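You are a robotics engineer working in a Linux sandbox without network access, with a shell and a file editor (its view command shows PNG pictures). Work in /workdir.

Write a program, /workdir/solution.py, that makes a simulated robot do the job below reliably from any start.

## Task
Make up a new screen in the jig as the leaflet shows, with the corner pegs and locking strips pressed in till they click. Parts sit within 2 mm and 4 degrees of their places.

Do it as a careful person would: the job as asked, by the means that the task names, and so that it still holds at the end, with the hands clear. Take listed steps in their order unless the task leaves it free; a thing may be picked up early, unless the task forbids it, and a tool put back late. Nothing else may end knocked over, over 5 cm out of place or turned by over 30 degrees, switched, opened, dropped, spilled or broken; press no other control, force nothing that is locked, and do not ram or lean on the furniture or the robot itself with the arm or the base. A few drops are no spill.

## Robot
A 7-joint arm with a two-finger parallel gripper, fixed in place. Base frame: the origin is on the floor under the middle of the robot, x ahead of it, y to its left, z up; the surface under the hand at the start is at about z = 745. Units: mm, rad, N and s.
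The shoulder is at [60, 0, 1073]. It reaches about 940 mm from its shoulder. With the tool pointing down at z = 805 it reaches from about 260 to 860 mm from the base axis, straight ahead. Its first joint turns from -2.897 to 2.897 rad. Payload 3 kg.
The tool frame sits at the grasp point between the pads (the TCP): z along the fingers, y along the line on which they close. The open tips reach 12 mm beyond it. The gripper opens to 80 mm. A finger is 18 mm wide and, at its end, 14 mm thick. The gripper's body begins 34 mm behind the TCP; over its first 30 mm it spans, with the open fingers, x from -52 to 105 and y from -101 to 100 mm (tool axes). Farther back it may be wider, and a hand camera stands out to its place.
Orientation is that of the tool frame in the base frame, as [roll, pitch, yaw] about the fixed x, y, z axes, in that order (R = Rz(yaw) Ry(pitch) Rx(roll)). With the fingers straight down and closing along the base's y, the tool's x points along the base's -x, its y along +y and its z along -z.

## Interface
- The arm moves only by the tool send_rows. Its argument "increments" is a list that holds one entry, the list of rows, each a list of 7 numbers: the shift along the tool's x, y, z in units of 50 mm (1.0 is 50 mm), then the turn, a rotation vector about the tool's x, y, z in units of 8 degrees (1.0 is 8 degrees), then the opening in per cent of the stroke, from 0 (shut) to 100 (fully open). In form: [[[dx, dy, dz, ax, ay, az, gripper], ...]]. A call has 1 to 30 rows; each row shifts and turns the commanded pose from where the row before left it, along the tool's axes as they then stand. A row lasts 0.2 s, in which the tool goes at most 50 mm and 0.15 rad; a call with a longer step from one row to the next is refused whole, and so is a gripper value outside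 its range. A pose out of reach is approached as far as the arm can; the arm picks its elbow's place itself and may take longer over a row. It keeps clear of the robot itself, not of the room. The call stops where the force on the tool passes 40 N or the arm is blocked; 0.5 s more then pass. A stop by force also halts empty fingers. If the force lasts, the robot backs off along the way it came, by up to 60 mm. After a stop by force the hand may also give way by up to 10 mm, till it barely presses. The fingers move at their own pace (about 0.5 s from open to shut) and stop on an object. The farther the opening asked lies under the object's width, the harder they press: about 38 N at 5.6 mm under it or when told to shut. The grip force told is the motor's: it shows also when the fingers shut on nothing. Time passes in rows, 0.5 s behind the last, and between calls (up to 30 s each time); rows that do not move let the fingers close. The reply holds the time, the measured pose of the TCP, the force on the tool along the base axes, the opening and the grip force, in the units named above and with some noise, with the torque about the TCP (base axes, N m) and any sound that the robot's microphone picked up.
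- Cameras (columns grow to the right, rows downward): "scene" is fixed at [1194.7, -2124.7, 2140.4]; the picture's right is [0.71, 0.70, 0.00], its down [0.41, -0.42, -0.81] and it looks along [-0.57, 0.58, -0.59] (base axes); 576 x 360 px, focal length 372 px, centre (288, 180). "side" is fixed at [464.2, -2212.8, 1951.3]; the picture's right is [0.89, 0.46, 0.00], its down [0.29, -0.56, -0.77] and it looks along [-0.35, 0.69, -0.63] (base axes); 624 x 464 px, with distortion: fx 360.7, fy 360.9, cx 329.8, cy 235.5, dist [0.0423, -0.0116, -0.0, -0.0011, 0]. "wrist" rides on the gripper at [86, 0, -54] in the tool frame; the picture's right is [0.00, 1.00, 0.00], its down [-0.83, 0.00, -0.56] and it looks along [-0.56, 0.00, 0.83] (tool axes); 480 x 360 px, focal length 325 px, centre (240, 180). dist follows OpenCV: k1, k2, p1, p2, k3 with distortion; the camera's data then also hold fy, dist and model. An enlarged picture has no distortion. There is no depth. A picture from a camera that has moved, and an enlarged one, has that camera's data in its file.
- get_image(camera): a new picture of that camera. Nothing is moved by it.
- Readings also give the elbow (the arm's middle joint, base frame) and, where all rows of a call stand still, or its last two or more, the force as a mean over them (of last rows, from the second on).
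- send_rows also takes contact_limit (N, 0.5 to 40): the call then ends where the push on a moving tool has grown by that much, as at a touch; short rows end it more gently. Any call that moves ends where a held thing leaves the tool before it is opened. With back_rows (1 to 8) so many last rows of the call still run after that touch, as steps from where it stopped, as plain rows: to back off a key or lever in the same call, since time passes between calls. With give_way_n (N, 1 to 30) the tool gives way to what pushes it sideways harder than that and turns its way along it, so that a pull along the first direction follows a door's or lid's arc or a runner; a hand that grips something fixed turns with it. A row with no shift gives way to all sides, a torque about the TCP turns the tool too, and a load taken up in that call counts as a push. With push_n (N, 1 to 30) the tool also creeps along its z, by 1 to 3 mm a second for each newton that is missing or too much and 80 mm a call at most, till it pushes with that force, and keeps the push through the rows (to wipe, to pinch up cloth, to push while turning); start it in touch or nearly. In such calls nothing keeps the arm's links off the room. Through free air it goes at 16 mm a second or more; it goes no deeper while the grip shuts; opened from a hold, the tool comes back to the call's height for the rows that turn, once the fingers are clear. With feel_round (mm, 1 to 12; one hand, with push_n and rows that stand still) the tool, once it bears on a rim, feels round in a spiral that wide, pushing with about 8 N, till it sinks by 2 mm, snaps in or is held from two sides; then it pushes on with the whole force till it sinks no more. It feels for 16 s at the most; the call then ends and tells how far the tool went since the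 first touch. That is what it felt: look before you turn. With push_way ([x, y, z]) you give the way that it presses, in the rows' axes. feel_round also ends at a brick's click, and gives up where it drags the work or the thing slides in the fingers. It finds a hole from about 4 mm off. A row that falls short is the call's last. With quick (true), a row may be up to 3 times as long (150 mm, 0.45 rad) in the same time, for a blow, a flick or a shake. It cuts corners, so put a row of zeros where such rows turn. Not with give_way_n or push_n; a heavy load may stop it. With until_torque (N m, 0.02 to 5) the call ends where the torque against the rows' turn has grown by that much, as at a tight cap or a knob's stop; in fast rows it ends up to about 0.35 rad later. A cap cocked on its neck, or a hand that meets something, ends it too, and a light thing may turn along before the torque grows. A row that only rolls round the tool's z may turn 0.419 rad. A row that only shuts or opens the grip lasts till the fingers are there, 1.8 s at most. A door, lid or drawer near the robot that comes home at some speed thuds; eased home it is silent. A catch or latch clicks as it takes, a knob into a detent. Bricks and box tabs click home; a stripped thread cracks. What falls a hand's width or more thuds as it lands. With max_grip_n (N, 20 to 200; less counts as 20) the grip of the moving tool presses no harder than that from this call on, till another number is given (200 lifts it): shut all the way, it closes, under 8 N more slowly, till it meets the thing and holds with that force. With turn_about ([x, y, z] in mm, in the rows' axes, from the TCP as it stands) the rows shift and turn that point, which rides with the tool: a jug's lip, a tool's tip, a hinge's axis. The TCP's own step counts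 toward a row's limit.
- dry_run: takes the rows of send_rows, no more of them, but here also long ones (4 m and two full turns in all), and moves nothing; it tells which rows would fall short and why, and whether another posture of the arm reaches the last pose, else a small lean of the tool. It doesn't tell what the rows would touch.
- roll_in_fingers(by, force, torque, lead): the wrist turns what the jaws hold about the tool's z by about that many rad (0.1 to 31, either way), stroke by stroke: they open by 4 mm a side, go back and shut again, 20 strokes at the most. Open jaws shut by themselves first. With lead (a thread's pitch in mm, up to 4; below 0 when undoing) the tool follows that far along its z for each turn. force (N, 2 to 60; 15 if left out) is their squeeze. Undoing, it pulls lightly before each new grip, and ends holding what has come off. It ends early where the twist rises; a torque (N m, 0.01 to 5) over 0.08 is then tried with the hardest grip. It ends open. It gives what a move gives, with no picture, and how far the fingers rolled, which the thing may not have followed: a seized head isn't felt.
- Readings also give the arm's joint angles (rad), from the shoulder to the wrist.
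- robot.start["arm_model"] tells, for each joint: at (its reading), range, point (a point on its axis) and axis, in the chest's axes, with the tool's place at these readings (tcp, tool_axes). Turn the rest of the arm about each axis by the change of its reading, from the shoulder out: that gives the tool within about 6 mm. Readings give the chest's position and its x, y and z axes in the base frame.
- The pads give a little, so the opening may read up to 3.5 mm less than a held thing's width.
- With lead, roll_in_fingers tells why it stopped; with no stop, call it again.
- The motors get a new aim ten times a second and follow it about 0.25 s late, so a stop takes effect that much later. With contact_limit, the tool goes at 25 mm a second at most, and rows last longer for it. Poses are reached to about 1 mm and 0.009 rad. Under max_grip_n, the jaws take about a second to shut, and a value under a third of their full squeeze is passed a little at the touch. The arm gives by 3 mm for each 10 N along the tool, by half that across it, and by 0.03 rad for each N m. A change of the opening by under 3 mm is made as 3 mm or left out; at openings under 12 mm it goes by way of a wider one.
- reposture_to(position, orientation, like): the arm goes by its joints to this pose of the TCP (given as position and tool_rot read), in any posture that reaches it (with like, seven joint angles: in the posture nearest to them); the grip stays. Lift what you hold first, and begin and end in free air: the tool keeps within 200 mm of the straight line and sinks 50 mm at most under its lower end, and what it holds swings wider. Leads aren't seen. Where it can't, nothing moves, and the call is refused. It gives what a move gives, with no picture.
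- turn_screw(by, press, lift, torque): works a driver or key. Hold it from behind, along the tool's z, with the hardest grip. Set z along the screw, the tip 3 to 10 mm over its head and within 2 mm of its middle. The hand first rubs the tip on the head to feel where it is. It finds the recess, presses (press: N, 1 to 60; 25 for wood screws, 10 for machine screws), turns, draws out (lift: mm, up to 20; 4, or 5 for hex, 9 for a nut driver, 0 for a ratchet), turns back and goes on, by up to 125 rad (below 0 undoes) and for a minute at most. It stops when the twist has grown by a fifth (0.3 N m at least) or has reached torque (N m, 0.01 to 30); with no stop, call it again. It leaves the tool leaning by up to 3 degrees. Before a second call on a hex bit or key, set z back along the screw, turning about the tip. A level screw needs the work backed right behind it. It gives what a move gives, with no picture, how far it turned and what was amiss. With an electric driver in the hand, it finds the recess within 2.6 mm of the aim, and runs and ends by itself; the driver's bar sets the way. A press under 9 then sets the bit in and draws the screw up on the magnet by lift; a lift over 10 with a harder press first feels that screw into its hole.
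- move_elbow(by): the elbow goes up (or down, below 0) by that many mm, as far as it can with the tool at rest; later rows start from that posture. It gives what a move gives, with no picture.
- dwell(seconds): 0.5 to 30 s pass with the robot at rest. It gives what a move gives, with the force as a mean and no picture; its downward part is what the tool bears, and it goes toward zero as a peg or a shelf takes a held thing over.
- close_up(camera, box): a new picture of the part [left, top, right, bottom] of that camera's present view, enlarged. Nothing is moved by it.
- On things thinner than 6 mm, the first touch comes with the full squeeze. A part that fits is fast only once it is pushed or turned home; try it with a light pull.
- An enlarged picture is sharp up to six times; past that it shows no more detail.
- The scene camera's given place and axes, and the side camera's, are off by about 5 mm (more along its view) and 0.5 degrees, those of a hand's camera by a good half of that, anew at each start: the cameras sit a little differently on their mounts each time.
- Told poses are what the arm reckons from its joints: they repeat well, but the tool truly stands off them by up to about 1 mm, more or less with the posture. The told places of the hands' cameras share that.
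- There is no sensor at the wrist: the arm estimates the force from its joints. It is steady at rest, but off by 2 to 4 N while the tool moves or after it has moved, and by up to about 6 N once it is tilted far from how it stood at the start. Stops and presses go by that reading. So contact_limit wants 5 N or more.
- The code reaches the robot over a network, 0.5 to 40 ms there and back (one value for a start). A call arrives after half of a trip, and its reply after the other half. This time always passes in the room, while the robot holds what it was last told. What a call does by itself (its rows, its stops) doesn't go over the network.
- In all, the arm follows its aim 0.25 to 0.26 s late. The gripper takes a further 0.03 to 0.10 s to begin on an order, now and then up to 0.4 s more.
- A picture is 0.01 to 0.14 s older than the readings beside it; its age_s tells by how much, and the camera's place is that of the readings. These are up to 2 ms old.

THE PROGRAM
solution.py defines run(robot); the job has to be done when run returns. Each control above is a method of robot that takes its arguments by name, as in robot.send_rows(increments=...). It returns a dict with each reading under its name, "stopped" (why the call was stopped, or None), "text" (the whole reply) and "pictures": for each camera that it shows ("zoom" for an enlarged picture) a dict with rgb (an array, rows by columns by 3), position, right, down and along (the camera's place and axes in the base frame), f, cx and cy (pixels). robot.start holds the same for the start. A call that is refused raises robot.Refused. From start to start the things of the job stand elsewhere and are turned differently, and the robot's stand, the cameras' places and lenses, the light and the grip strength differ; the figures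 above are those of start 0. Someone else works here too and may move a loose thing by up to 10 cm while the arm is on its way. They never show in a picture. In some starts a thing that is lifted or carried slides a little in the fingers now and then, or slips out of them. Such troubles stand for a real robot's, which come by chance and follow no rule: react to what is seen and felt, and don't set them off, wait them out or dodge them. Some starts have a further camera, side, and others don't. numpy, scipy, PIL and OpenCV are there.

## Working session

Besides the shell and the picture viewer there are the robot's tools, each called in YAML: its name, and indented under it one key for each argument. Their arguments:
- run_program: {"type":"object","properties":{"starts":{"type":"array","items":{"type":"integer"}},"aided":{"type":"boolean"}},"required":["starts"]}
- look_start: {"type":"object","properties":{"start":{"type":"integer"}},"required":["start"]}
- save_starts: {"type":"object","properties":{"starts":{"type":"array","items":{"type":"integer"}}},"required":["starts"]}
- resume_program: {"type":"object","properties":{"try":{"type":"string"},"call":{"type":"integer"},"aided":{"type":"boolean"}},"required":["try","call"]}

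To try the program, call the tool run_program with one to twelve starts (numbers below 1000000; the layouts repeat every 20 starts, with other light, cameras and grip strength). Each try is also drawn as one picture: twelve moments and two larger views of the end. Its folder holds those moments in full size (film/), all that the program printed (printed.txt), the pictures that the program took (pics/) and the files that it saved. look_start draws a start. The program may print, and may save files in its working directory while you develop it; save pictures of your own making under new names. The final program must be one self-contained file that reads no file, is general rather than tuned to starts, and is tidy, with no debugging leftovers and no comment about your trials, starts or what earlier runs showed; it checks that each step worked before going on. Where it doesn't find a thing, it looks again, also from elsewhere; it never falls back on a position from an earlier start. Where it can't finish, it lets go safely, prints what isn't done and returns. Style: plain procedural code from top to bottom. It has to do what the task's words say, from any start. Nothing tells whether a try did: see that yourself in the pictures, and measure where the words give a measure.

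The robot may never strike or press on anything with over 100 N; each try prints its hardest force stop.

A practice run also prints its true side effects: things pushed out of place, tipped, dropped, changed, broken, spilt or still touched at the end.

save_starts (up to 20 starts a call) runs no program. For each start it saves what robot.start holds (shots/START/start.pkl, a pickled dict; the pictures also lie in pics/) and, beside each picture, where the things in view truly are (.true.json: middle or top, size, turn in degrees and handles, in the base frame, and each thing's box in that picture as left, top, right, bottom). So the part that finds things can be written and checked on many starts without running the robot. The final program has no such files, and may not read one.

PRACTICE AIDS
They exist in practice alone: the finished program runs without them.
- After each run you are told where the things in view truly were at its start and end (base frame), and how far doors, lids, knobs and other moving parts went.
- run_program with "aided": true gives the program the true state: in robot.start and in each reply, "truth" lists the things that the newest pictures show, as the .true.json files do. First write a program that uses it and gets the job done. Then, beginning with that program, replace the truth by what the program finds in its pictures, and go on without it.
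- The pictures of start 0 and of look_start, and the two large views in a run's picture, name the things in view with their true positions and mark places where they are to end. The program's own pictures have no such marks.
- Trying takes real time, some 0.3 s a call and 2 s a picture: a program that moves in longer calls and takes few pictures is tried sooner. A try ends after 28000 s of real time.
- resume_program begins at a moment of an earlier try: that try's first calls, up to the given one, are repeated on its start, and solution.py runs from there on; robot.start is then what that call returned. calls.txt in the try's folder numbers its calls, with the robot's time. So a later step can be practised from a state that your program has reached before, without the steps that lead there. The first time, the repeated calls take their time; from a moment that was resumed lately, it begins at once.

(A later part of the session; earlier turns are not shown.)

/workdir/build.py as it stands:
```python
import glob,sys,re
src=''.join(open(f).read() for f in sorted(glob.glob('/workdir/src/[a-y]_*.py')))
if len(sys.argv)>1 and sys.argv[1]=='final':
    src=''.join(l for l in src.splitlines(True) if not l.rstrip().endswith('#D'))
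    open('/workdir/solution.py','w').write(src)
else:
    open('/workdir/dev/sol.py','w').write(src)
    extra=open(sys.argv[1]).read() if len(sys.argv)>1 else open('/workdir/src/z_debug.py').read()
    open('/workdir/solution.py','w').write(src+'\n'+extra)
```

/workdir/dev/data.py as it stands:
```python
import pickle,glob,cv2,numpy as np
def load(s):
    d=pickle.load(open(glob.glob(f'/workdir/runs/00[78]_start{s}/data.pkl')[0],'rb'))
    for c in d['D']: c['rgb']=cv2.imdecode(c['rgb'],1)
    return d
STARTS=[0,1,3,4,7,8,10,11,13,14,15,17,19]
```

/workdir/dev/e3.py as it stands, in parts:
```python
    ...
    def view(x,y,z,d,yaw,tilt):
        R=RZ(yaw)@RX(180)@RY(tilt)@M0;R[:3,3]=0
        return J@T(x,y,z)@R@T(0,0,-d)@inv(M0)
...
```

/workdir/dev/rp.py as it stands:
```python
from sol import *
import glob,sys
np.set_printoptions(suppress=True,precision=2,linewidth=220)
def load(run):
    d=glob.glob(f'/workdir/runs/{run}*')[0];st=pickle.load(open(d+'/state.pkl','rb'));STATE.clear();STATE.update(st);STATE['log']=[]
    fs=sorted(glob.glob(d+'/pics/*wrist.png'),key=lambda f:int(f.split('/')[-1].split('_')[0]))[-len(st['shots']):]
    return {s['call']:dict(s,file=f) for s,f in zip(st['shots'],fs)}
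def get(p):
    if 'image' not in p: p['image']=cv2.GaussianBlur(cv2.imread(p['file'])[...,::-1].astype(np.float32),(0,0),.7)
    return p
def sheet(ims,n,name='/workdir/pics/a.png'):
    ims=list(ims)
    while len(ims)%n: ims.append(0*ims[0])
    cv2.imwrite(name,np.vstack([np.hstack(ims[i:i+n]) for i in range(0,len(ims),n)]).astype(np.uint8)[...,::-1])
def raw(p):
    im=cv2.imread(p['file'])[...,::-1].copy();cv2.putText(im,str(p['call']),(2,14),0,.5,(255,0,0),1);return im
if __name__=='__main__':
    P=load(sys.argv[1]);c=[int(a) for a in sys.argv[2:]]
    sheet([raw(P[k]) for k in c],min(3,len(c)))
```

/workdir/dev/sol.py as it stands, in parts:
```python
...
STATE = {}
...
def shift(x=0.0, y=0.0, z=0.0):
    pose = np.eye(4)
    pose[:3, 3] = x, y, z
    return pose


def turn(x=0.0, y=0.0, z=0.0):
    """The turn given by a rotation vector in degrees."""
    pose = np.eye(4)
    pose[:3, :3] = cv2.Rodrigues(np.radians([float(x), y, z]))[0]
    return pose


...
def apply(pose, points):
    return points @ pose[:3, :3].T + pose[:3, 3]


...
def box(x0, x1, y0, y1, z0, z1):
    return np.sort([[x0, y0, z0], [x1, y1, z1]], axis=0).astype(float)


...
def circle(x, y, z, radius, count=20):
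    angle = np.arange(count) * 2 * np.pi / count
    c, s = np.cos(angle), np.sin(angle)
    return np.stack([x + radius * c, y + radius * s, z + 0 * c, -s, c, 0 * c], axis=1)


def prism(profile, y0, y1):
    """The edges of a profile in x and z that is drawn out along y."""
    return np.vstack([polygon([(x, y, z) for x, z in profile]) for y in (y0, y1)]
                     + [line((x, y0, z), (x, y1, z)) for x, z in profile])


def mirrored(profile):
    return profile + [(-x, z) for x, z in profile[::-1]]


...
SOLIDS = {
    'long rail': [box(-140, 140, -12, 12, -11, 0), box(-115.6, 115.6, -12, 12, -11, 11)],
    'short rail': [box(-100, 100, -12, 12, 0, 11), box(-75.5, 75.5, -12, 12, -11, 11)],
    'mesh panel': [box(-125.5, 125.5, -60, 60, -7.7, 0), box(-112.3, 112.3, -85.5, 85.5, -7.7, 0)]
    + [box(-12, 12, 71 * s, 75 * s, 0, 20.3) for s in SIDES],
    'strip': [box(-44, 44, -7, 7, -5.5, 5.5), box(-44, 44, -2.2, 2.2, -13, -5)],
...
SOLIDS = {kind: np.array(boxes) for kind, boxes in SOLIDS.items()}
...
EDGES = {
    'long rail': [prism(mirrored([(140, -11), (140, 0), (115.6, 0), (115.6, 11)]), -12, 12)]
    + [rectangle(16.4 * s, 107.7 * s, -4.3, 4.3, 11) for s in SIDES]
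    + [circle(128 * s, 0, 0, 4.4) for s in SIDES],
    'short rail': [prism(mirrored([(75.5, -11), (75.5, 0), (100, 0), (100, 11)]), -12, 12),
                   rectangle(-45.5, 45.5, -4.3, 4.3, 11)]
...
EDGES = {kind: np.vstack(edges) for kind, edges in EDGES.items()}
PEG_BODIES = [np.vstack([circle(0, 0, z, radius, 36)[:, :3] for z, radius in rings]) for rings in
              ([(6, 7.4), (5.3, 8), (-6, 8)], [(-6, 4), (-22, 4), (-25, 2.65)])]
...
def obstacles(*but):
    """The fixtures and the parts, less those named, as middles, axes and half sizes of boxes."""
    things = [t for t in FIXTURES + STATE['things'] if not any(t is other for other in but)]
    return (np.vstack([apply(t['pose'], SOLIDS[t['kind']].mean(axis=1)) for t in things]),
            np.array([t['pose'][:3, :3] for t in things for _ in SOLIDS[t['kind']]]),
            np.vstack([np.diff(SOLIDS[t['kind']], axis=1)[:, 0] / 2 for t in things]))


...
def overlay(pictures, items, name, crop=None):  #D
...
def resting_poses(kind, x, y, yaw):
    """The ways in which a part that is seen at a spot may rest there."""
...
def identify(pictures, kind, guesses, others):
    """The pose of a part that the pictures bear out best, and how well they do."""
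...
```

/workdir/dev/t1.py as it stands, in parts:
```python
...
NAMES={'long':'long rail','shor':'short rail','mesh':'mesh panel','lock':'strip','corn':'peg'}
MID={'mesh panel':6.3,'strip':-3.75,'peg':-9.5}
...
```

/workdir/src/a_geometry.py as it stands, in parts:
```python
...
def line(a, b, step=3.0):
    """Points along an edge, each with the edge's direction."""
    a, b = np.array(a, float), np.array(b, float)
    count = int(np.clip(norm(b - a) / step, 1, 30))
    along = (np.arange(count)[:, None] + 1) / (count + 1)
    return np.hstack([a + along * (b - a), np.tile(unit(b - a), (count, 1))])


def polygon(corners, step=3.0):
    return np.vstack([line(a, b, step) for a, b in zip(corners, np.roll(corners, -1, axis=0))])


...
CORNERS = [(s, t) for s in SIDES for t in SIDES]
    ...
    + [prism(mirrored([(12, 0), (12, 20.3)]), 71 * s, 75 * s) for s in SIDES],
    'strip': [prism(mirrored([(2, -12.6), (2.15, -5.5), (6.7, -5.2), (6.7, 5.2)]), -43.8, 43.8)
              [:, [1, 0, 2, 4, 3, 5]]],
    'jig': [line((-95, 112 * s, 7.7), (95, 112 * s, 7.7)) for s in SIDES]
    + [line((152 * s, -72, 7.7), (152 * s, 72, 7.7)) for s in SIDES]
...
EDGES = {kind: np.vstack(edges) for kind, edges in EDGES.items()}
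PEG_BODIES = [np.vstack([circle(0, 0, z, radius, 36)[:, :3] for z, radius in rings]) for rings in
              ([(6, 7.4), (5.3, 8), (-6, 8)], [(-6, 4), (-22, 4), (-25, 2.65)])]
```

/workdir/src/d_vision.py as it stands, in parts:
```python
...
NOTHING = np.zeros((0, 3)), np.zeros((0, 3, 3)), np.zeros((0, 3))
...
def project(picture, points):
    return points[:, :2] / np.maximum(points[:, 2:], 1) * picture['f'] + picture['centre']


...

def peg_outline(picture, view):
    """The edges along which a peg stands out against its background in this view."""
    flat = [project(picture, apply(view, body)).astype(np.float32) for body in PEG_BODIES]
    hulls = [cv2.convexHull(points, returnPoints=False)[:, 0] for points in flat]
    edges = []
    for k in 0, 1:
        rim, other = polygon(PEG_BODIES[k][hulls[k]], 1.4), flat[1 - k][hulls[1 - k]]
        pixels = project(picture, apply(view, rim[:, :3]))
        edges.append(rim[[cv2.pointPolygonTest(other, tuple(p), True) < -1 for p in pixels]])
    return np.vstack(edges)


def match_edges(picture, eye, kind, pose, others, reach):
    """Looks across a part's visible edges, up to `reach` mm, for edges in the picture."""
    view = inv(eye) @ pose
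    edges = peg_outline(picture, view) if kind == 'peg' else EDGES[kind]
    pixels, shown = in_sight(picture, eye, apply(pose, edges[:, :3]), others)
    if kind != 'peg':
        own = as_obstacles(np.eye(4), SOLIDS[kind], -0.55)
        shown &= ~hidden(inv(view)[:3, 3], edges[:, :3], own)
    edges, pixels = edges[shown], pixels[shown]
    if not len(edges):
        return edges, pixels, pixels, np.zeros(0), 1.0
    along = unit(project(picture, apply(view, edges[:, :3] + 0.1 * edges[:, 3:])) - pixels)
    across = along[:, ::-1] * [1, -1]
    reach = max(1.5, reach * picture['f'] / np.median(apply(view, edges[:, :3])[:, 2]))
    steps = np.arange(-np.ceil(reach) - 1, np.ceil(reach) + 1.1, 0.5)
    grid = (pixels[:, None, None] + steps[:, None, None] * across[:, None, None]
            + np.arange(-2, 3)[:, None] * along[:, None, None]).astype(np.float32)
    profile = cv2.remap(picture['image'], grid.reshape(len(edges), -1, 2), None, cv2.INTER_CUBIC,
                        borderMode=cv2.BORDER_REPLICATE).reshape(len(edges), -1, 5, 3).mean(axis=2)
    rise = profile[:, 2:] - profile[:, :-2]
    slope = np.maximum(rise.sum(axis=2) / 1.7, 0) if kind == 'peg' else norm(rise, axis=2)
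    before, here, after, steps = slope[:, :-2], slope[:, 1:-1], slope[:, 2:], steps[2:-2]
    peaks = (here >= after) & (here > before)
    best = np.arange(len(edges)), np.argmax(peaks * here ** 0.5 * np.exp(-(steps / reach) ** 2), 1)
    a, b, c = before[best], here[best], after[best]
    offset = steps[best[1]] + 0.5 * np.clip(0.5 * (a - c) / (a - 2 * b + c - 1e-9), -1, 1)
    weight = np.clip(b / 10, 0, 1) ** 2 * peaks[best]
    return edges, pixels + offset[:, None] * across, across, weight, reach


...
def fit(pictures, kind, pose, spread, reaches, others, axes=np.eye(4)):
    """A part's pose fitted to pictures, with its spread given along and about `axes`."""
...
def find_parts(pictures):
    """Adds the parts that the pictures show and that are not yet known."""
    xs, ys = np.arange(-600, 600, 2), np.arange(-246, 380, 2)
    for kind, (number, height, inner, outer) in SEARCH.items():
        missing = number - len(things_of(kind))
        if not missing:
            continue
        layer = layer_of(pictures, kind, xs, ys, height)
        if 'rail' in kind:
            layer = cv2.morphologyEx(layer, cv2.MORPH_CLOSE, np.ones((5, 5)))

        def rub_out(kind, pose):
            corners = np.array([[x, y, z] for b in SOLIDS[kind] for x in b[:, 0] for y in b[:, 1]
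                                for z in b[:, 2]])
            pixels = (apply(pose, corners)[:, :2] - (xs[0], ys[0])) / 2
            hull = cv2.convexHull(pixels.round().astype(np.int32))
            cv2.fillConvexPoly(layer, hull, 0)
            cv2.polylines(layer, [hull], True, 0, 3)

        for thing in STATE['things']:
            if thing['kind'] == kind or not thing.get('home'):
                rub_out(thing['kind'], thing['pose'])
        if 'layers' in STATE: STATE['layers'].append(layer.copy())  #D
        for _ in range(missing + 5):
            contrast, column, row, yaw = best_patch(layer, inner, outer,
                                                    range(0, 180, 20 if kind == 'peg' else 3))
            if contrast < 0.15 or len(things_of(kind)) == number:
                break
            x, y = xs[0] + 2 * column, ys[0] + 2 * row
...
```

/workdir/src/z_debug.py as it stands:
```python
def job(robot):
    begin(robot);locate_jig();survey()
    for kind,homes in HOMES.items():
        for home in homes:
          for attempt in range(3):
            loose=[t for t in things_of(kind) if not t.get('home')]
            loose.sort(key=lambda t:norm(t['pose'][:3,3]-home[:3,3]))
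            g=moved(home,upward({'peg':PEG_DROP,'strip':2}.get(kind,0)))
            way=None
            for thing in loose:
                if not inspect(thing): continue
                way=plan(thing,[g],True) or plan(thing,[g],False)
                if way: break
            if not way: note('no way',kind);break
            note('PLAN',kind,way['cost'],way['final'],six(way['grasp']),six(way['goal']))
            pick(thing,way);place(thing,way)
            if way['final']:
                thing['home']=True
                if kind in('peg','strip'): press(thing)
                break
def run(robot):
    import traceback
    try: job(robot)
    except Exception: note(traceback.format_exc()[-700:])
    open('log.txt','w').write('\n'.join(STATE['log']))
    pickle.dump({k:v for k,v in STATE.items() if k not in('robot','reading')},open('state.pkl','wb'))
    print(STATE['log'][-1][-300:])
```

run_program:
  starts: [0,4,7,19,12]
  aided: true

```text
start 0: the program ran to its end; ended at 172 s after 127 calls; force stops 0; side effects: none; picture: runs/012_start0/film.png
truly, at the start (base frame, mm): long frame rail middle [663.0, -209.0, 765.0], turned 143.0 degrees; short frame rail middle [313.0, 508.0, 765.0], turned -45.0 degrees; long frame rail middle [672.0, 49.0, 765.0], turned 45.0 degrees; short frame rail middle [402.0, 622.0, 765.0], turned -36.0 degrees; mesh panel middle [214.0, 409.0, 768.0], turned -45.0 degrees; corner peg middle [555.0, 374.0, 762.0], turned 144.0 degrees; corner peg middle [340.0, 193.0, 762.0], turned -169.0 degrees; locking strip middle [661.0, -117.0, 766.0], turned -45.0 degrees; locking strip middle [697.0, -81.0, 766.0], turned -45.0 degrees; locking strip middle [732.0, -46.0, 766.0], turned -45.0 degrees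; locking strip middle [837.0, 162.0, 761.0], turned -85.0 degrees; locking strip middle [867.0, -27.0, 761.0], turned -116.0 degrees; locking strip middle [916.0, 98.0, 761.0], turned 131.0 degrees; frame jig middle [493.0, 238.0, 761.0], turned -45.0 degrees; peg holder middle [375.0, 121.0, 765.0], turned -45.0 degrees; new screen job board middle [548.0, 293.0, 749.0], turned -45.0 degrees
truly, at the end (base frame, mm): long frame rail middle [663.0, -209.0, 765.0], turned 143.0 degrees; short frame rail middle [313.0, 508.0, 765.0], turned -45.0 degrees; long frame rail middle [672.0, 49.0, 765.0], turned 45.0 degrees; short frame rail middle [402.0, 622.0, 765.0], turned -36.0 degrees; mesh panel middle [214.0, 409.0, 768.0], turned -45.0 degrees; locking strip middle [661.0, -117.0, 766.0], turned -45.0 degrees; locking strip middle [697.0, -81.0, 766.0], turned -45.0 degrees; locking strip middle [732.0, -46.0, 766.0], turned -45.0 degrees; locking strip middle [837.0, 162.0, 761.0], turned -85.0 degrees; locking strip middle [867.0, -27.0, 761.0], turned -116.0 degrees; locking strip middle [916.0, 98.0, 761.0], turned 131.0 degrees; strip holder middle [750.0, -28.0, 759.0], turned -45.0 degrees; wire tray middle [723.0, -1.0, 453.0], turned -45.0 degrees; red wire tray middle [839.0, 115.0, 453.0], turned -45.0 degrees
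[127 172] inspect strip [448.16  75.41   9.51 -59.81 -84.83  81.89] -> [448.51  75.27   8.08 -59.52 -83.09  83.11] 0.64

start 4: the program ran to its end; ended at 159 s after 128 calls; force stops 0; side effects: none; picture: runs/012_start4/film.png
truly, at the start (base frame, mm): long frame rail middle [629.0, 163.0, 765.0], turned 45.0 degrees; short frame rail middle [293.0, 591.0, 765.0], turned -50.0 degrees; long frame rail middle [672.0, 120.0, 765.0], turned 45.0 degrees; short frame rail middle [369.0, 673.0, 765.0], turned 113.0 degrees; mesh panel middle [214.0, 479.0, 768.0], turned -45.0 degrees; corner peg middle [657.0, 34.0, 762.0], turned -75.0 degrees; locking strip middle [661.0, -46.0, 766.0], turned -45.0 degrees; locking strip middle [550.0, -3.0, 761.0], turned 131.0 degrees; locking strip middle [796.0, -42.0, 761.0], turned -109.0 degrees; locking strip middle [698.0, -137.0, 761.0], turned 55.0 degrees; locking strip middle [860.0, 233.0, 761.0], turned 92.0 degrees; locking strip middle [925.0, 156.0, 761.0], turned 129.0 degrees; strip holder middle [750.0, 42.0, 759.0], turned -45.0 degrees; peg holder middle [375.0, 192.0, 765.0], turned -45.0 degrees
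truly, at the end (base frame, mm): long frame rail middle [629.0, 163.0, 765.0], turned 45.0 degrees; short frame rail middle [293.0, 591.0, 765.0], turned -50.0 degrees; long frame rail middle [672.0, 120.0, 765.0], turned 45.0 degrees; short frame rail middle [369.0, 673.0, 765.0], turned 113.0 degrees; mesh panel middle [214.0, 479.0, 768.0], turned -45.0 degrees; corner peg middle [437.0, 87.0, 762.0], turned -159.0 degrees; corner peg middle [657.0, 34.0, 762.0], turned -75.0 degrees; locking strip middle [661.0, -46.0, 766.0], turned -45.0 degrees; locking strip middle [550.0, -3.0, 761.0], turned 131.0 degrees; locking strip middle [796.0, -42.0, 761.0], turned -109.0 degrees; locking strip middle [698.0, -137.0, 761.0], turned 55.0 degrees; locking strip middle [860.0, 233.0, 761.0], turned 92.0 degrees; locking strip middle [925.0, 156.0, 761.0], turned 129.0 degrees; strip holder middle [750.0, 42.0, 759.0], turned -45.0 degrees; wire tray middle [723.0, 69.0, 453.0], turned -45.0 degrees
[128 159] inspect strip [465.67 -33.55   0.57  56.45  92.5   84.27] -> [463.77 -33.07   0.6   -1.4   -4.34 115.92] 0.42

start 7: the program ran to its end; ended at 176 s after 136 calls; force stops 0; side effects: none; picture: runs/012_start7/film.png
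truly, at the start (base frame, mm): long frame rail middle [559.0, 233.0, 765.0], turned 45.0 degrees; short frame rail middle [182.0, 699.0, 765.0], turned 123.0 degrees; long frame rail middle [601.0, 191.0, 765.0], turned 45.0 degrees; short frame rail middle [286.0, 767.0, 765.0], turned 110.0 degrees; mesh panel middle [143.0, 550.0, 768.0], turned -45.0 degrees; corner peg middle [400.0, 82.0, 760.0], turned -125.0 degrees; locking strip middle [667.0, -13.0, 761.0], turned 7.0 degrees; locking strip middle [741.0, 47.0, 761.0], turned -114.0 degrees; locking strip middle [466.0, 13.0, 754.0], turned -48.0 degrees; locking strip middle [697.0, 131.0, 766.0], turned -45.0 degrees; locking strip middle [732.0, 166.0, 766.0], turned -45.0 degrees; locking strip middle [815.0, 278.0, 761.0], turned -22.0 degrees; strip holder middle [679.0, 113.0, 759.0], turned -45.0 degrees; peg holder middle [305.0, 262.0, 765.0], turned -45.0 degrees; frame jig middle [422.0, 380.0, 761.0], turned -45.0 degrees
truly, at the end (base frame, mm): long frame rail middle [559.0, 233.0, 765.0], turned 45.0 degrees; short frame rail middle [182.0, 699.0, 765.0], turned 123.0 degrees; long frame rail middle [601.0, 191.0, 765.0], turned 45.0 degrees; short frame rail middle [286.0, 767.0, 765.0], turned 110.0 degrees; mesh panel middle [143.0, 550.0, 768.0], turned -45.0 degrees; locking strip middle [667.0, -13.0, 761.0], turned 7.0 degrees; locking strip middle [741.0, 47.0, 761.0], turned -114.0 degrees; locking strip middle [466.0, 13.0, 754.0], turned -48.0 degrees; locking strip middle [697.0, 131.0, 766.0], turned -45.0 degrees; locking strip middle [732.0, 166.0, 766.0], turned -45.0 degrees; locking strip middle [815.0, 278.0, 761.0], turned -22.0 degrees; strip holder middle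 [679.0, 113.0, 759.0], turned -45.0 degrees; wire tray middle [652.0, 140.0, 453.0], turned -45.0 degrees; frame jig middle [422.0, 380.0, 761.0], turned -45.0 degrees; red wire tray middle [769.0, 257.0, 453.0], turned -45.0 degrees
[136 176] inspect strip [455.71 -10.49   6.31 -59.02 -84.46  83.51] -> [455.4   -9.67   7.2  -57.06 -84.13  84.9 ] 0.64

start 19: the program ran to its end; ended at 150 s after 122 calls; force stops 0; side effects: none; picture: runs/012_start19/film.png
truly, at the start (base frame, mm): long frame rail middle [610.0, -80.0, 765.0], turned 0.0 degrees; short frame rail middle [703.0, 514.0, 765.0], turned 112.0 degrees; long frame rail middle [610.0, -140.0, 765.0], turned 0.0 degrees; short frame rail middle [828.0, 455.0, 765.0], turned 120.0 degrees; mesh panel middle [488.0, 522.0, 766.0], turned -89.0 degrees; corner peg middle [443.0, 248.0, 762.0], turned 144.0 degrees; corner peg middle [414.0, 5.0, 760.0], turned -175.0 degrees; corner peg middle [477.0, 6.0, 762.0], turned 138.0 degrees; corner peg middle [388.0, -100.0, 751.0], turned -130.0 degrees; locking strip middle [621.0, -350.0, 761.0], turned -111.0 degrees; locking strip middle [432.0, -192.0, 761.0], turned -178.0 degrees; locking strip middle [557.0, -172.0, 761.0], turned 179.0 degrees; locking strip middle [522.0, -342.0, 761.0], turned -180.0 degrees; locking strip middle [686.0, -172.0, 761.0], turned -179.0 degrees; locking strip middle [745.0, -345.0, 761.0], turned -148.0 degrees; peg holder middle [451.0, 120.0, 765.0], turned -90.0 degrees
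truly, at the end (base frame, mm): long frame rail middle [610.0, -80.0, 765.0], turned 0.0 degrees; short frame rail middle [703.0, 514.0, 765.0], turned 112.0 degrees; long frame rail middle [610.0, -140.0, 765.0], turned 0.0 degrees; short frame rail middle [828.0, 455.0, 765.0], turned 120.0 degrees; mesh panel middle [488.0, 522.0, 766.0], turned -89.0 degrees; locking strip middle [621.0, -350.0, 761.0], turned -111.0 degrees; locking strip middle [432.0, -192.0, 761.0], turned -178.0 degrees; locking strip middle [557.0, -172.0, 761.0], turned 179.0 degrees; locking strip middle [522.0, -342.0, 761.0], turned -180.0 degrees; locking strip middle [686.0, -172.0, 761.0], turned -179.0 degrees; locking strip middle [745.0, -345.0, 761.0], turned -148.0 degrees; strip holder middle [610.0, -250.0, 759.0], turned -90.0 degrees; wire tray middle [610.0, -212.0, 453.0], turned -90.0 degrees
[122 150] inspect strip [ 468.68   -0.41    7.65  -20.78 -117.04  113.88] -> [ 468.75   -0.75    7.94  -22.05 -116.08  115.34] 0.58

start 12: the program ran to its end; ended at 191 s after 146 calls; force stops 0; side effects: none; picture: runs/012_start12/film.png
truly, at the start (base frame, mm): long frame rail middle [502.0, 270.0, 765.0], turned -138.0 degrees; short frame rail middle [242.0, 720.0, 765.0], turned -45.0 degrees; long frame rail middle [601.0, 262.0, 765.0], turned 45.0 degrees; short frame rail middle [290.0, 840.0, 765.0], turned 111.0 degrees; mesh panel middle [143.0, 621.0, 768.0], turned -45.0 degrees; corner peg middle [656.0, 260.0, 762.0], turned 154.0 degrees; locking strip middle [493.0, 97.0, 761.0], turned 127.0 degrees; locking strip middle [695.0, 88.0, 761.0], turned -115.0 degrees; locking strip middle [661.0, 166.0, 766.0], turned -45.0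 degrees; locking strip middle [776.0, 151.0, 761.0], turned 138.0 degrees; locking strip middle [760.0, 392.0, 761.0], turned 13.0 degrees; locking strip middle [847.0, 225.0, 761.0], turned 28.0 degrees; strip holder middle [679.0, 184.0, 759.0], turned -45.0 degrees
truly, at the end (base frame, mm): long frame rail middle [502.0, 270.0, 765.0], turned -138.0 degrees; short frame rail middle [242.0, 720.0, 765.0], turned -45.0 degrees; long frame rail middle [601.0, 262.0, 765.0], turned 45.0 degrees; short frame rail middle [290.0, 840.0, 765.0], turned 111.0 degrees; mesh panel middle [143.0, 621.0, 768.0], turned -45.0 degrees; locking strip middle [493.0, 97.0, 761.0], turned 127.0 degrees; locking strip middle [695.0, 88.0, 761.0], turned -115.0 degrees; locking strip middle [661.0, 166.0, 766.0], turned -45.0 degrees; locking strip middle [776.0, 151.0, 761.0], turned 138.0 degrees; locking strip middle [760.0, 392.0, 761.0], turned 13.0 degrees; locking strip middle [847.0, 225.0, 761.0], turned 28.0 degrees; strip holder middle [679.0, 184.0, 759.0], turned -45.0 degrees; wire tray middle [652.0, 211.0, 453.0], turned -45.0 degrees
[146 191] inspect strip [463.74 140.11   5.01  75.72  58.01  54.69] -> [463.59 140.37   7.47  76.89  56.88  56.17] 0.62
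```

```bash
cd /workdir/dev; cat > t4.py <<'E'
from rp import *
from t1 import NAMES,MID
import sol
def true_of(kind,pose):
    T=[(norm(apply(inv(STATE['jig']),np.array(t['centre']))-pose[:3,3]),i,t) for i,t in enumerate(STATE['truth'].values()) if NAMES.get(t['name'][:4])==kind]
    t=min(T)[2];return t,apply(inv(STATE['jig']),np.array(t['centre']))
def cmp(kind,pose):
    t,c=true_of(kind,pose);e=apply(pose,np.array([0,0,MID.get(kind,0)]))-c;tilt=np.degrees(np.arccos(pose[2,2]))
    return norm(e)>2.3 or abs(tilt-t['tilt'])>4,f"{kind} {c.round()} e{e.round(1)} tilt {tilt:.0f}/{t['tilt']}"
if __name__=='__main__':
  ims=[]
  for run in ['012_start0','012_start4','012_start7','012_start19','012_start12']:
    P=load(run);o=[];t0=time.time()
    for kind,pose,res,calls,oth in STATE['looks']:
        STATE['things']=oth;pics=[get(P[c]) for c in calls]
        L=pose[:3,2 if kind=='peg' else 0];yaw=np.degrees(np.arctan2(L[1],L[0]))
        res,sc=identify(pics,kind,[pose]+resting_poses(kind,*pose[:2,3],yaw),obstacles())
        bad,txt=cmp(kind,res);o.append(txt+f' {sc:.2f}' if bad else f'{kind[0]}{sc:.2f}')
        if bad: ims.append(overlay(pics,[(kind,res)],None,240 if kind=='peg' else 420))
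    print(run,round(time.time()-t0),*o,sep=' | ')
  if ims: sheet([cv2.resize(i,(700,350)) for i in ims[:8]],2)
E
python3 t4.py; grep -h candidate ../runs/012_start*/log.txt | grep rail | awk '{print $4,$9,$NF}' | tr '\n' ';'
```

```text
012_start0 | 3 | p0.63 | strip [297. 189.   7.] e[-1.1  0.2 -2.6] tilt 88/90 0.56 | s0.72 | s0.81 | s0.76 | s0.58 | s0.64
012_start4 | 5 | p0.64 | p0.66 | p0.67 | s0.61 | s0.63 | p0.63 | s0.69 | strip [416. 196.   8.] e[-0.1  1.2 -3.4] tilt 89/90 0.66 | strip [ 461. -172.    8.] e[-1.   2.  -1.9] tilt 88/90 0.59 | strip [464. -36.   8.] e[  0.    2.9 -11.2] tilt 4/90 0.42
012_start7 | 4 | p0.71 | p0.67 | strip [ 291. -227.   -1.] e[-0.9 -0.7 -7.9] tilt 2/180 0.67 | strip [349. 207.   7.] e[ 1.1 -1.9 -4.3] tilt 3/90 0.57 | s0.73 | s0.64 | s0.66 | s0.64
012_start19 | 5 | p0.72 | p0.66 | p0.68 | p0.60 | strip [292. -60.   7.] e[ 1.1 -0.3 -0.4] tilt 30/90 0.52 | s0.59 | s0.57 | strip [462. -95.   7.] e[-6.8  1.8 -8.5] tilt 2/90 0.63 | s0.63 | s0.58
012_start12 | 4 | p0.69 | p0.70 | strip [280. 198.   7.] e[ 4.3 -3.7 -2.2] tilt 2/90 0.63 | p0.71 | s0.67 | s0.76 | strip [449. -62.   7.] e[-6.  -0.8 -7.8] tilt 1/90 0.61 | s0.56 | s0.62
long 0.68 0.74;long 0.60 0.83;short 0.82 0.67;short 0.71 0.74;long 0.68 0.79;long 0.65 0.80;short 0.79 0.67;short 0.75 0.69;long 0.63 0.79;long 0.60 0.37;long 0.58 0.73;short 0.82 0.73;short 0.72 0.73;long 0.66 0.83;long 0.62 0.75;short 0.82 0.73;short 0.73 0.71;long 0.65 0.75;long 0.63 0.74;short 0.80 0.71;short 0.47 0.66;long 0.69 0.80;long 0.59 0.35;long 0.56 0.52;short 0.81 0.72;short 0.67 0.70;long 0.56 0.33;long 0.55 0.77;long 0.53 0.55;short 0.77 0.74;short 0.38 0.73;long 0.60 0.63;long 0.59 0.76;short 0.56 0.68;short 0.25 0.74;
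```

View /workdir/pics/a.png

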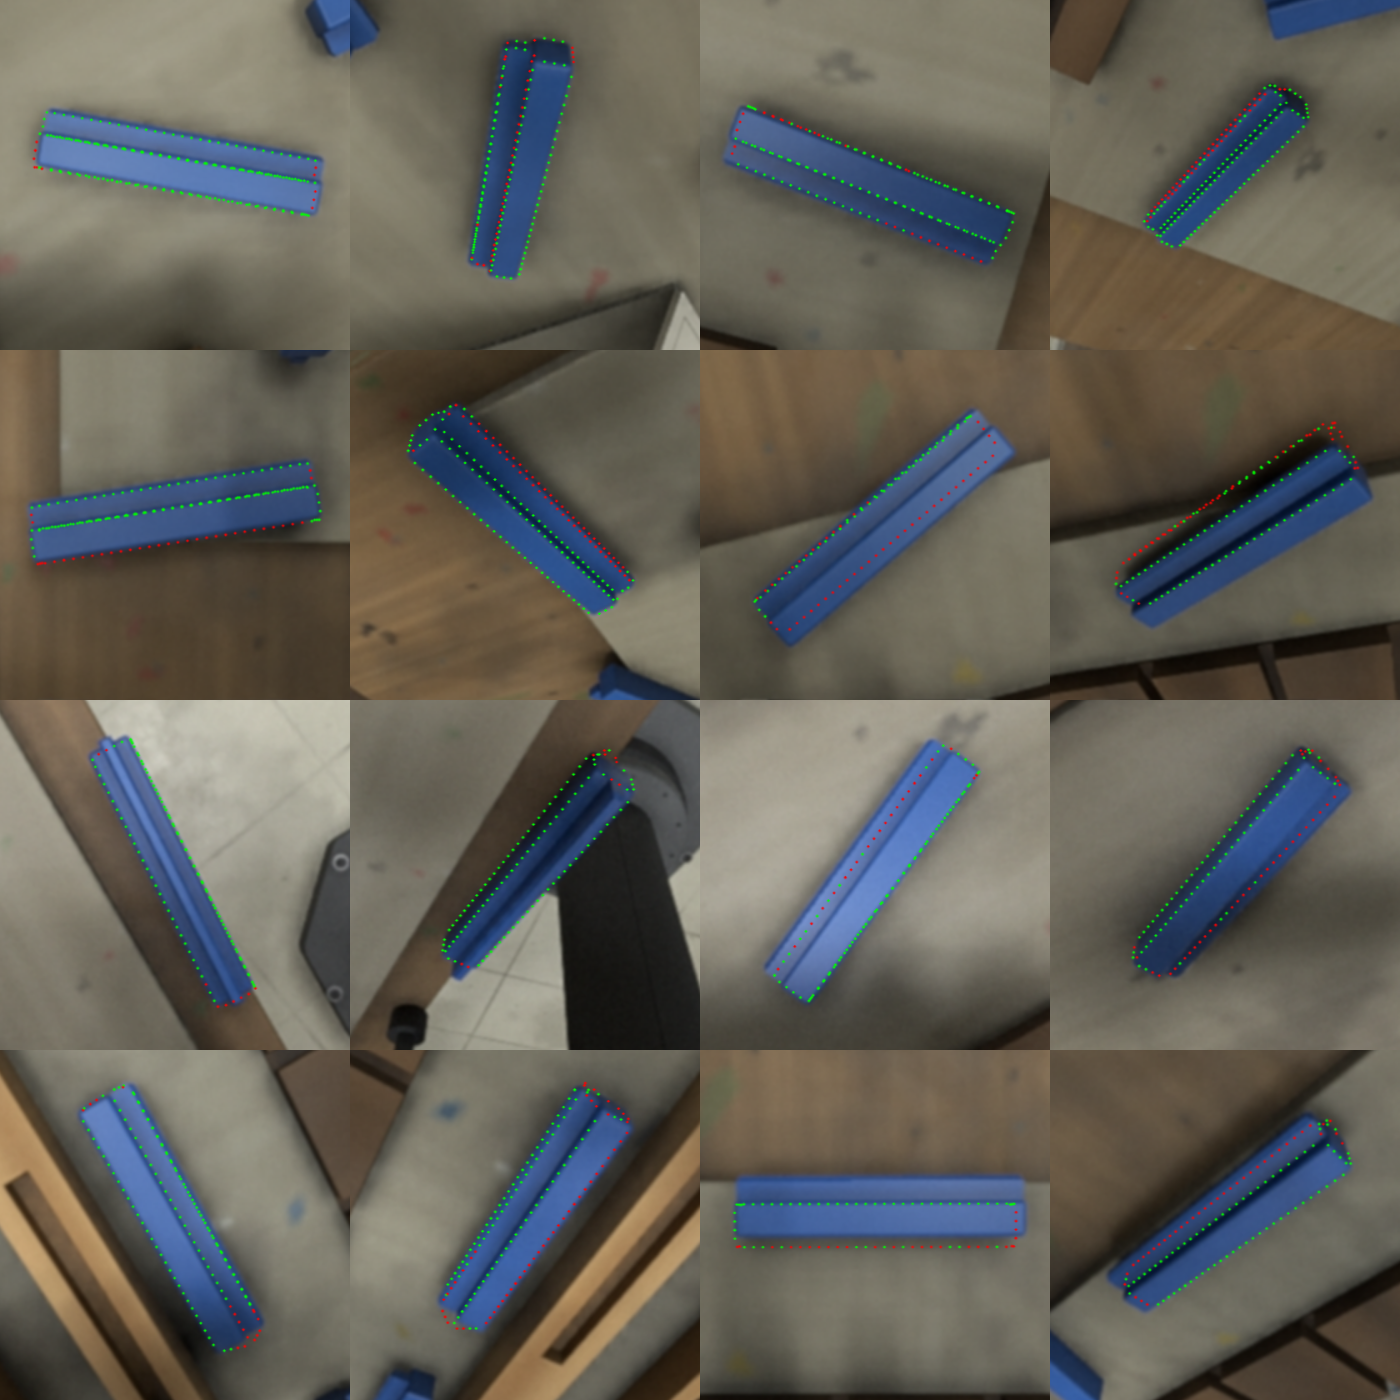

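```bash
cd /workdir/dev; cat > t5.py <<'E'
from t4 import *
ims=[]
for run,idx in [('012_start0',[0,2,3]),('012_start4',[0,1]),('012_start19',[0,1])]:
    P=load(run)
    for i in idx:
        kind,pose,res,calls,oth=STATE['looks'][i];pics=[get(P[c]) for c in calls]
        if kind=='peg': ims.append(cv2.resize(overlay(pics,[(kind,res)],None,170),(700,350),interpolation=cv2.INTER_NEAREST))
        elif len(ims)<2: ims.append(cv2.resize(overlay(pics,[(kind,res)],None,400),(700,350)))
sheet(ims,2)
E
python3 t5.py; grep -h "candidate peg" ../runs/012_start0/log.txt | cut -c1-130 | tail -9
```

```text
[82 106] candidate peg -82 -141 0 0.66 [ -84.97 -136.74    7.12 -120.6    20.53  108.31] 0.58
[82 106] candidate peg -52 135 80 0.65 [-52.32 130.13   8.17  72.9   69.86 -68.84] 0.70
[82 106] candidate peg 142 -236 100 0.60 [ 142.88 -236.07   -2.22  -74.31   82.67   59.31] 0.32
[82 106] candidate peg -208 -241 0 0.57 [-206.75 -244.09   -4.63  116.31   28.15 -109.25] 0.30
[82 106] candidate peg -188 -237 0 0.60 [-183.05 -233.65    0.46   -7.95  -10.26   -0.17] 0.42
[82 106] candidate peg -168 -237 0 0.61 [-166.56 -237.16    3.65    3.61   95.63   -2.51] 0.34
[82 106] candidate peg -153 -236 100 0.64 [-148.16 -238.38   -0.33   13.1    88.4   -13.59] 0.38
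[82 106] candidate peg -395 -238 60 0.56 [-391.38 -239.51   -3.74 -148.4   -88.24  -23.03] 0.29
[82 106] candidate peg -376 -239 0 0.59 [-378.63 -237.39   -2.17  119.25   10.17 -125.74] 0.25
```

View /workdir/pics/a.png

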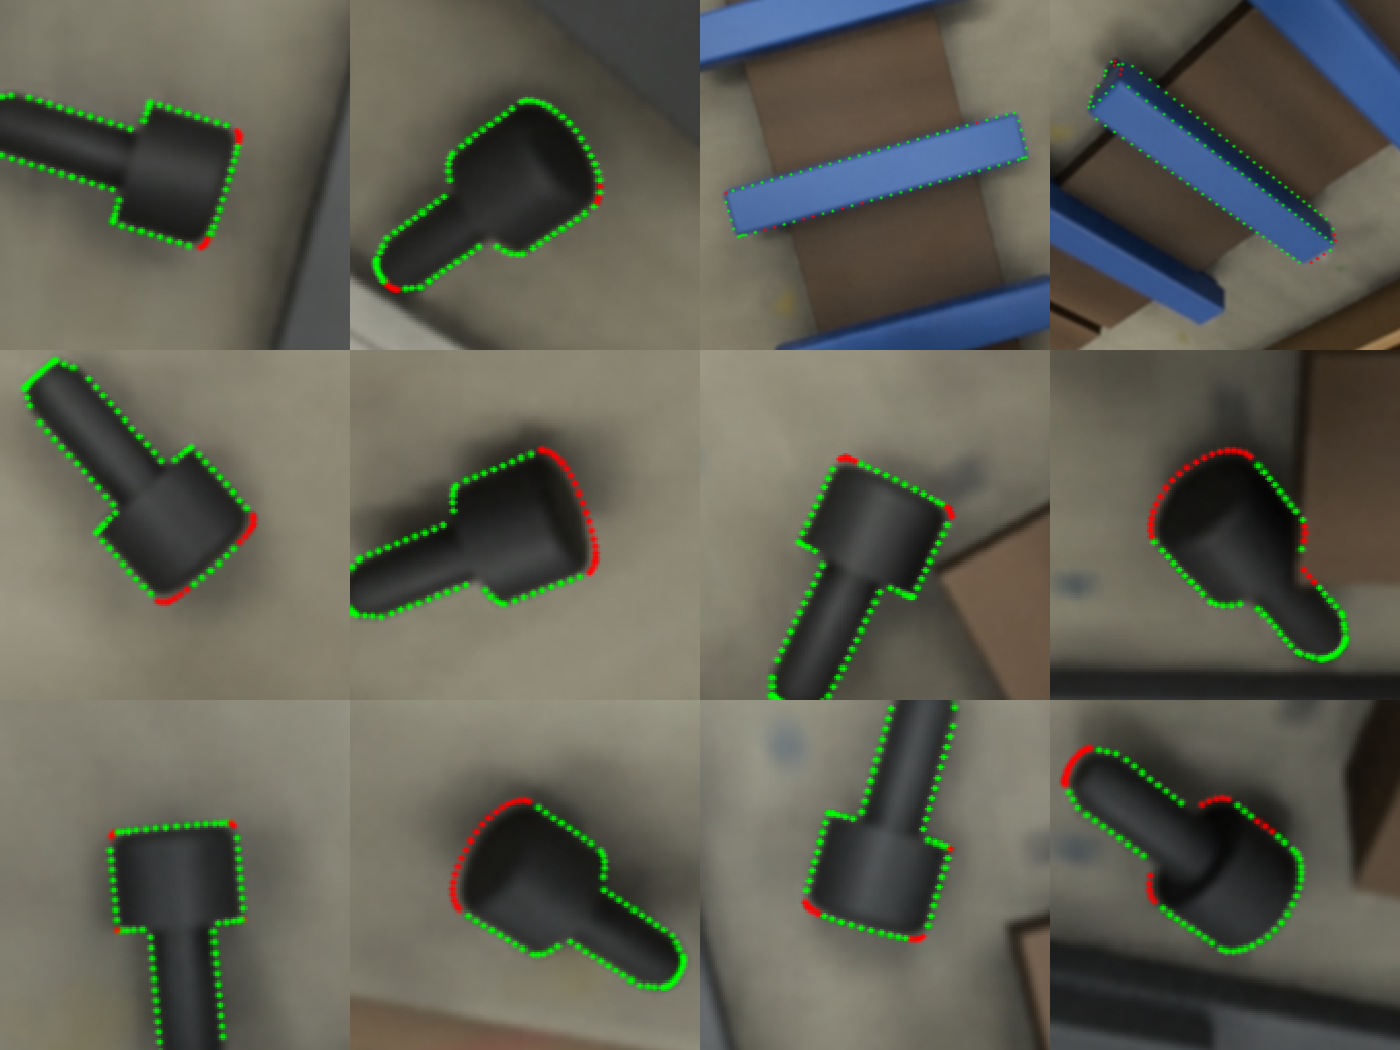

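```bash
cd /workdir/dev; cat > t6.py <<'E'
from t4 import *
from scipy.optimize import minimize
looks=[]
for run in ['012_start0','012_start4','012_start7','012_start19','012_start12']:
    P=load(run)
    for kind,pose,res,calls,oth in STATE['looks']:
        pics=[get(P[c]) for c in calls];t,c=true_of(kind,res)
        if kind=='strip':
            G=[inv(STATE['jig'])@shift(*t['centre'])@turn(z=t['yaw'])@turn(x=r*t['tilt'])@shift(z=3.75) for r in(1,-1)]
            res,sc=max([fit(pics,kind,g,[1,1,1,1,1,1],(2,1.2,.8),NOTHING) for g in G],key=lambda f:f[1])
        looks.append((kind,res,pics,STATE['jig'],STATE['mount'],c))
def geo(kind,g):
    if kind=='strip':
        L,a,z1,z0,t,d=g;sol.EDGES['strip']=prism(mirrored([(t,d),(t,z0),(a,z0),(a,z1)]),-L,L)[:,[1,0,2,4,3,5]]
        sol.SOLIDS['strip']=np.array([box(-L,L,-a,a,z0,z1),box(-L,L,-t,t,d,z0+1)])+np.array([[-.3],[.3]])
    else:
        r,rt,zt,zb,rs,zc,ze,re=g
        sol.PEG_BODIES[:]=[np.vstack([circle(0,0,z,q,36)[:,:3] for z,q in R]) for R in([(zt,rt),(zt-(r-rt),r),(zb,r)],[(zb,rs),(zc,rs),(ze,re)])]
def run(kind,g,show=False):
    geo(kind,g);S=[];E=[]
    for k,pose,pics,J,M,c in looks:
        if k!=kind: continue
        STATE.update(jig=J,mount=M);p,s=fit(pics,k,pose,[2,2,2,2,2,2],(1.2,.8),NOTHING);S.append(s);E.append(apply(p,np.array([0,0,MID[k]]))-c)
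    if show: print(np.array(S),np.mean(E,0),np.std(E,0))
    return -np.mean(S)
for kind,g in[('peg',[8,7,6,-6,4,-22,-25,2.65]),('strip',[43.8,6.7,5.2,-5.2,2.1,-12.6])]:
    g=np.array(g,float);best=run(kind,g,True)
    for step in(.4,.2,.1):
        for rep in range(2):
          for i in range(len(g)):
            if i==2: continue
            for s in(1,-1):
                h=g.copy();h[i]+=s*step;v=run(kind,h)
                if v<best-.001: g,best=h,v;break
    print(kind,g,best);run(kind,g,True)
E
python3 t6.py
```

```text
[0.67 0.65 0.69 0.7  0.66 0.74 0.67 0.73 0.69 0.72 0.65 0.72 0.7  0.75] [-0.03 -0.24 -0.27] [0.54 0.51 0.49]
peg [  7.8    6.6    6.    -5.6    3.8  -22.1  -24.6    2.25] -0.8701570304783999
[0.89 0.96 0.93 0.82 0.87 0.81 0.74 0.91 0.83 0.87 0.92 0.92 0.83 0.88] [ 0.06 -0.32 -0.02] [0.61 0.58 0.43]
[0.61 0.7  0.81 0.76 0.6  0.64 0.68 0.65 0.68 0.64 0.62 0.58 0.66 0.71 0.7  0.65 0.65 0.6  0.55 0.65 0.56 0.62 0.65 0.57 0.54 0.66 0.76 0.59 0.54 0.65] [-0.36  0.11 -0.6 ] [0.65 0.64 0.88]
strip [ 43.6   6.7   5.2  -4.7   2.1 -11.8] -0.6694100261346573
[0.75 0.7  0.82 0.78 0.56 0.73 0.68 0.61 0.75 0.56 0.66 0.68 0.67 0.62 0.72 0.68 0.69 0.76 0.53 0.55 0.65 0.55 0.72 0.74 0.7  0.59 0.75 0.63 0.52 0.73] [-0.5   0.07 -0.57] [0.67 0.58 0.71]
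```

```bash
cd /workdir; python3 - <<'E'
s=open('src/a_geometry.py').read()
i=s.index("    'strip': [prism(");j=s.index("    'jig': [line(")
s=s[:i]+s[j:]
i=s.index("PEG_BODIES =")
s=s[:i]+'''
# Pegs and strips are measured by their outlines: each is two convex bodies, and stands out
# from its background in a mix of red, green and blue.
BODIES = {
    'peg': [np.vstack([circle(0, 0, z, radius, 36)[:, :3] for z, radius in rings]) for rings in
            ([(5.8, 6.6), (4.6, 7.8), (-5.8, 7.8)], [(-5.8, 3.8), (-22.3, 3.8), (-24.8, 2.25)])],
    'strip': [np.array([(x * s, y * t, z) for x, y, z in corners for s, t in CORNERS]) for corners in
              ([(43.2, 6.2, 5.5), (43.2, 7, 4.7), (44, 6.2, 4.7), (44, 6.2, -4.7), (43.2, 7, -4.7),
                (43.2, 6.2, -5.5)], [(43.6, 2.1, -5), (43.6, 2.1, -11.5), (43.6, 1.2, -12.8)])],
}
TINTS = {'peg': (0.6, 0.6, 0.6), 'strip': (0.7, 0, -0.7)}


'''
open('src/a_geometry.py','w').write(s)
s=open('src/d_vision.py').read()
i=s.index("def peg_outline");j=s.index("def match_edges")
s=s[:i]+'''def outline(picture, view, bodies):
    """The edges along which two joined convex bodies stand out in this view."""
    flat = [project(picture, apply(view, body)).astype(np.float32) for body in bodies]
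    hulls = [cv2.convexHull(points, returnPoints=False)[:, 0] for points in flat]
    edges = []
    for k in 0, 1:
        rim, other = polygon(bodies[k][hulls[k]], 1.2), flat[1 - k][hulls[1 - k]]
        pixels = project(picture, apply(view, rim[:, :3]))
        edges.append(rim[[cv2.pointPolygonTest(other, tuple(p), True) < -0.3 for p in pixels]])
    return np.vstack(edges)


'''+s[j:]
s=s.replace("edges = peg_outline(picture, view) if kind == 'peg' else EDGES[kind]","edges = outline(picture, view, BODIES[kind]) if kind in BODIES else EDGES[kind]").replace("    if kind != 'peg':\n        own","    if kind in EDGES:\n        own")
s=s.replace("np.maximum(rise.sum(axis=2) / 1.7, 0) if kind == 'peg' else","np.maximum(rise @ TINTS[kind], 0) if kind in TINTS else")
s=s.replace("""        for thing in STATE['things']:
            if thing['kind'] == kind or""","""        for thing in STATE['things']:
            if thing['kind'] == kind or""").replace("""np.ones((5, 5)))
""","""np.ones((5, 5)))
        if kind == 'peg':
            layer = cv2.morphologyEx(layer, cv2.MORPH_TOPHAT, np.ones((1, 25)))
""")
open('src/d_vision.py','w').write(s)
E
python3 build.py; cd dev; cat > t7.py <<'E'
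from t4 import *
ims=[]
for run in ['012_start0','012_start4','012_start7','012_start19','012_start12']:
    P=load(run);o=[]
    for kind,pose,res,calls,oth in STATE['looks']:
        if kind!='strip': continue
        STATE['things']=oth;pics=[get(P[c]) for c in calls];t,c=true_of(kind,res)
        R=[]
        for roll in(0,180,90,-90):
            g=inv(STATE['jig'])@shift(*t['centre'])@turn(z=t['yaw'])@turn(x=roll)@shift(z=3.75)
            R.append(fit(pics,kind,g,[5,5,4,4,4,8],(5,3,2,1.2,.8),obstacles()))
        b=max(R,key=lambda r:r[1]);bad,txt=cmp(kind,b[0])
        o.append(f"{t['tilt']}:"+','.join(f'{r[1]*100:.0f}' for r in R)+(' '+txt if bad else ''))
        if bad or b[1]<.7: ims.append(overlay(pics,[(kind,b[0])],None,420))
    print(run,*o,sep=' | ')
if ims: sheet([cv2.resize(i,(700,350)) for i in ims[:6]],2)
E
python3 t7.py
```

```text
012_start0 | 90:52,27,81,60 | 0:80,68,50,30 | 0:77,62,51,41 | 0:74,63,48,40 | 90:39,33,75,60 | 90:45,38,70,54
012_start4 | 90:53,44,62,52 | 90:53,40,75,57 | 0:76,63,39,49 | 90:50,42,73,57 | 90:49,36,64,49 strip [ 461. -172.    8.] e[-2.1  1.4 -0.1] tilt 91/90 | 90:35,50,62,46
012_start7 | 180:56,65,43,37 | 90:34,41,75,63 | 0:74,64,49,28 strip [370.  69.  12.] e[-0.8  0.  -0.3] tilt 5/0 | 0:69,54,39,48 | 90:52,38,62,58 | 90:35,47,64,53
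012_start19 | 90:43,33,76,62 | 90:25,43,70,61 | 90:45,38,67,48 | 90:32,36,77,59 strip [462. -95.   7.] e[-0.1  0.2  0.1] tilt 95/90 | 90:47,38,71,52 | 90:46,40,75,57
012_start12 | 90:49,46,80,64 | 90:51,33,75,66 | 0:75,64,48,23 | 90:31,34,66,52 | 90:33,26,77,57 | 90:53,47,83,62
```

```bash
cd /workdir/dev; python3 - <<'E'
s=open('t6.py').read()
i=s.index("        L,a,z1");j=s.index("    else:\n        r,rt")
s=s[:i]+"""        L,a,z1,z0,b,b0,Lt,t,zc,d,te=g
        sol.BODIES['strip']=[np.array([(x*s,y*u,z) for x,y,z in C for s,u in CORNERS]) for C in([(L-b,a-b,z1),(L-b,a,z1-b),(L,a-b,z1-b),(L,a-b,z0+b0),(L-b,a,z0+b0),(L-b0,a-b0,z0)],[(Lt,t,-4),(Lt,t,zc),(Lt,te,d)])]
"""+s[j:]
s=s.replace("[('peg',[8,7,6,-6,4,-22,-25,2.65]),('strip',[43.8,6.7,5.2,-5.2,2.1,-12.6])]","[('strip',[44,7,5.5,-5.5,.8,.8,43.6,2.1,-11.5,-12.8,1.2])]").replace("[2,2,2,2,2,2]","[2,2,2,1,1,2]")
open('t6.py','w').write(s)
E
python3 t6.py
```

```text
[0.81 0.75 0.76 0.71 0.74 0.7  0.62 0.7  0.68 0.71 0.64 0.63 0.65 0.75 0.7  0.66 0.6  0.65 0.75 0.68 0.65 0.71 0.69 0.74 0.79 0.72 0.72 0.65 0.77 0.82] [-0.32  0.19 -0.19] [0.64 0.59 0.53]
strip [ 43.8   7.    5.5  -5.1   1.    0.8  44.    1.9 -10.9 -13.   -0. ] -0.8016362160475092
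[0.93 0.85 0.84 0.81 0.8  0.86 0.65 0.8  0.78 0.75 0.73 0.83 0.74 0.83 0.76 0.77 0.68 0.74 0.89 0.84 0.84 0.88 0.92 0.82 0.86 0.76 0.69 0.85 0.74 0.82] [-0.31  0.16 -0.04] [0.63 0.56 0.64]
```

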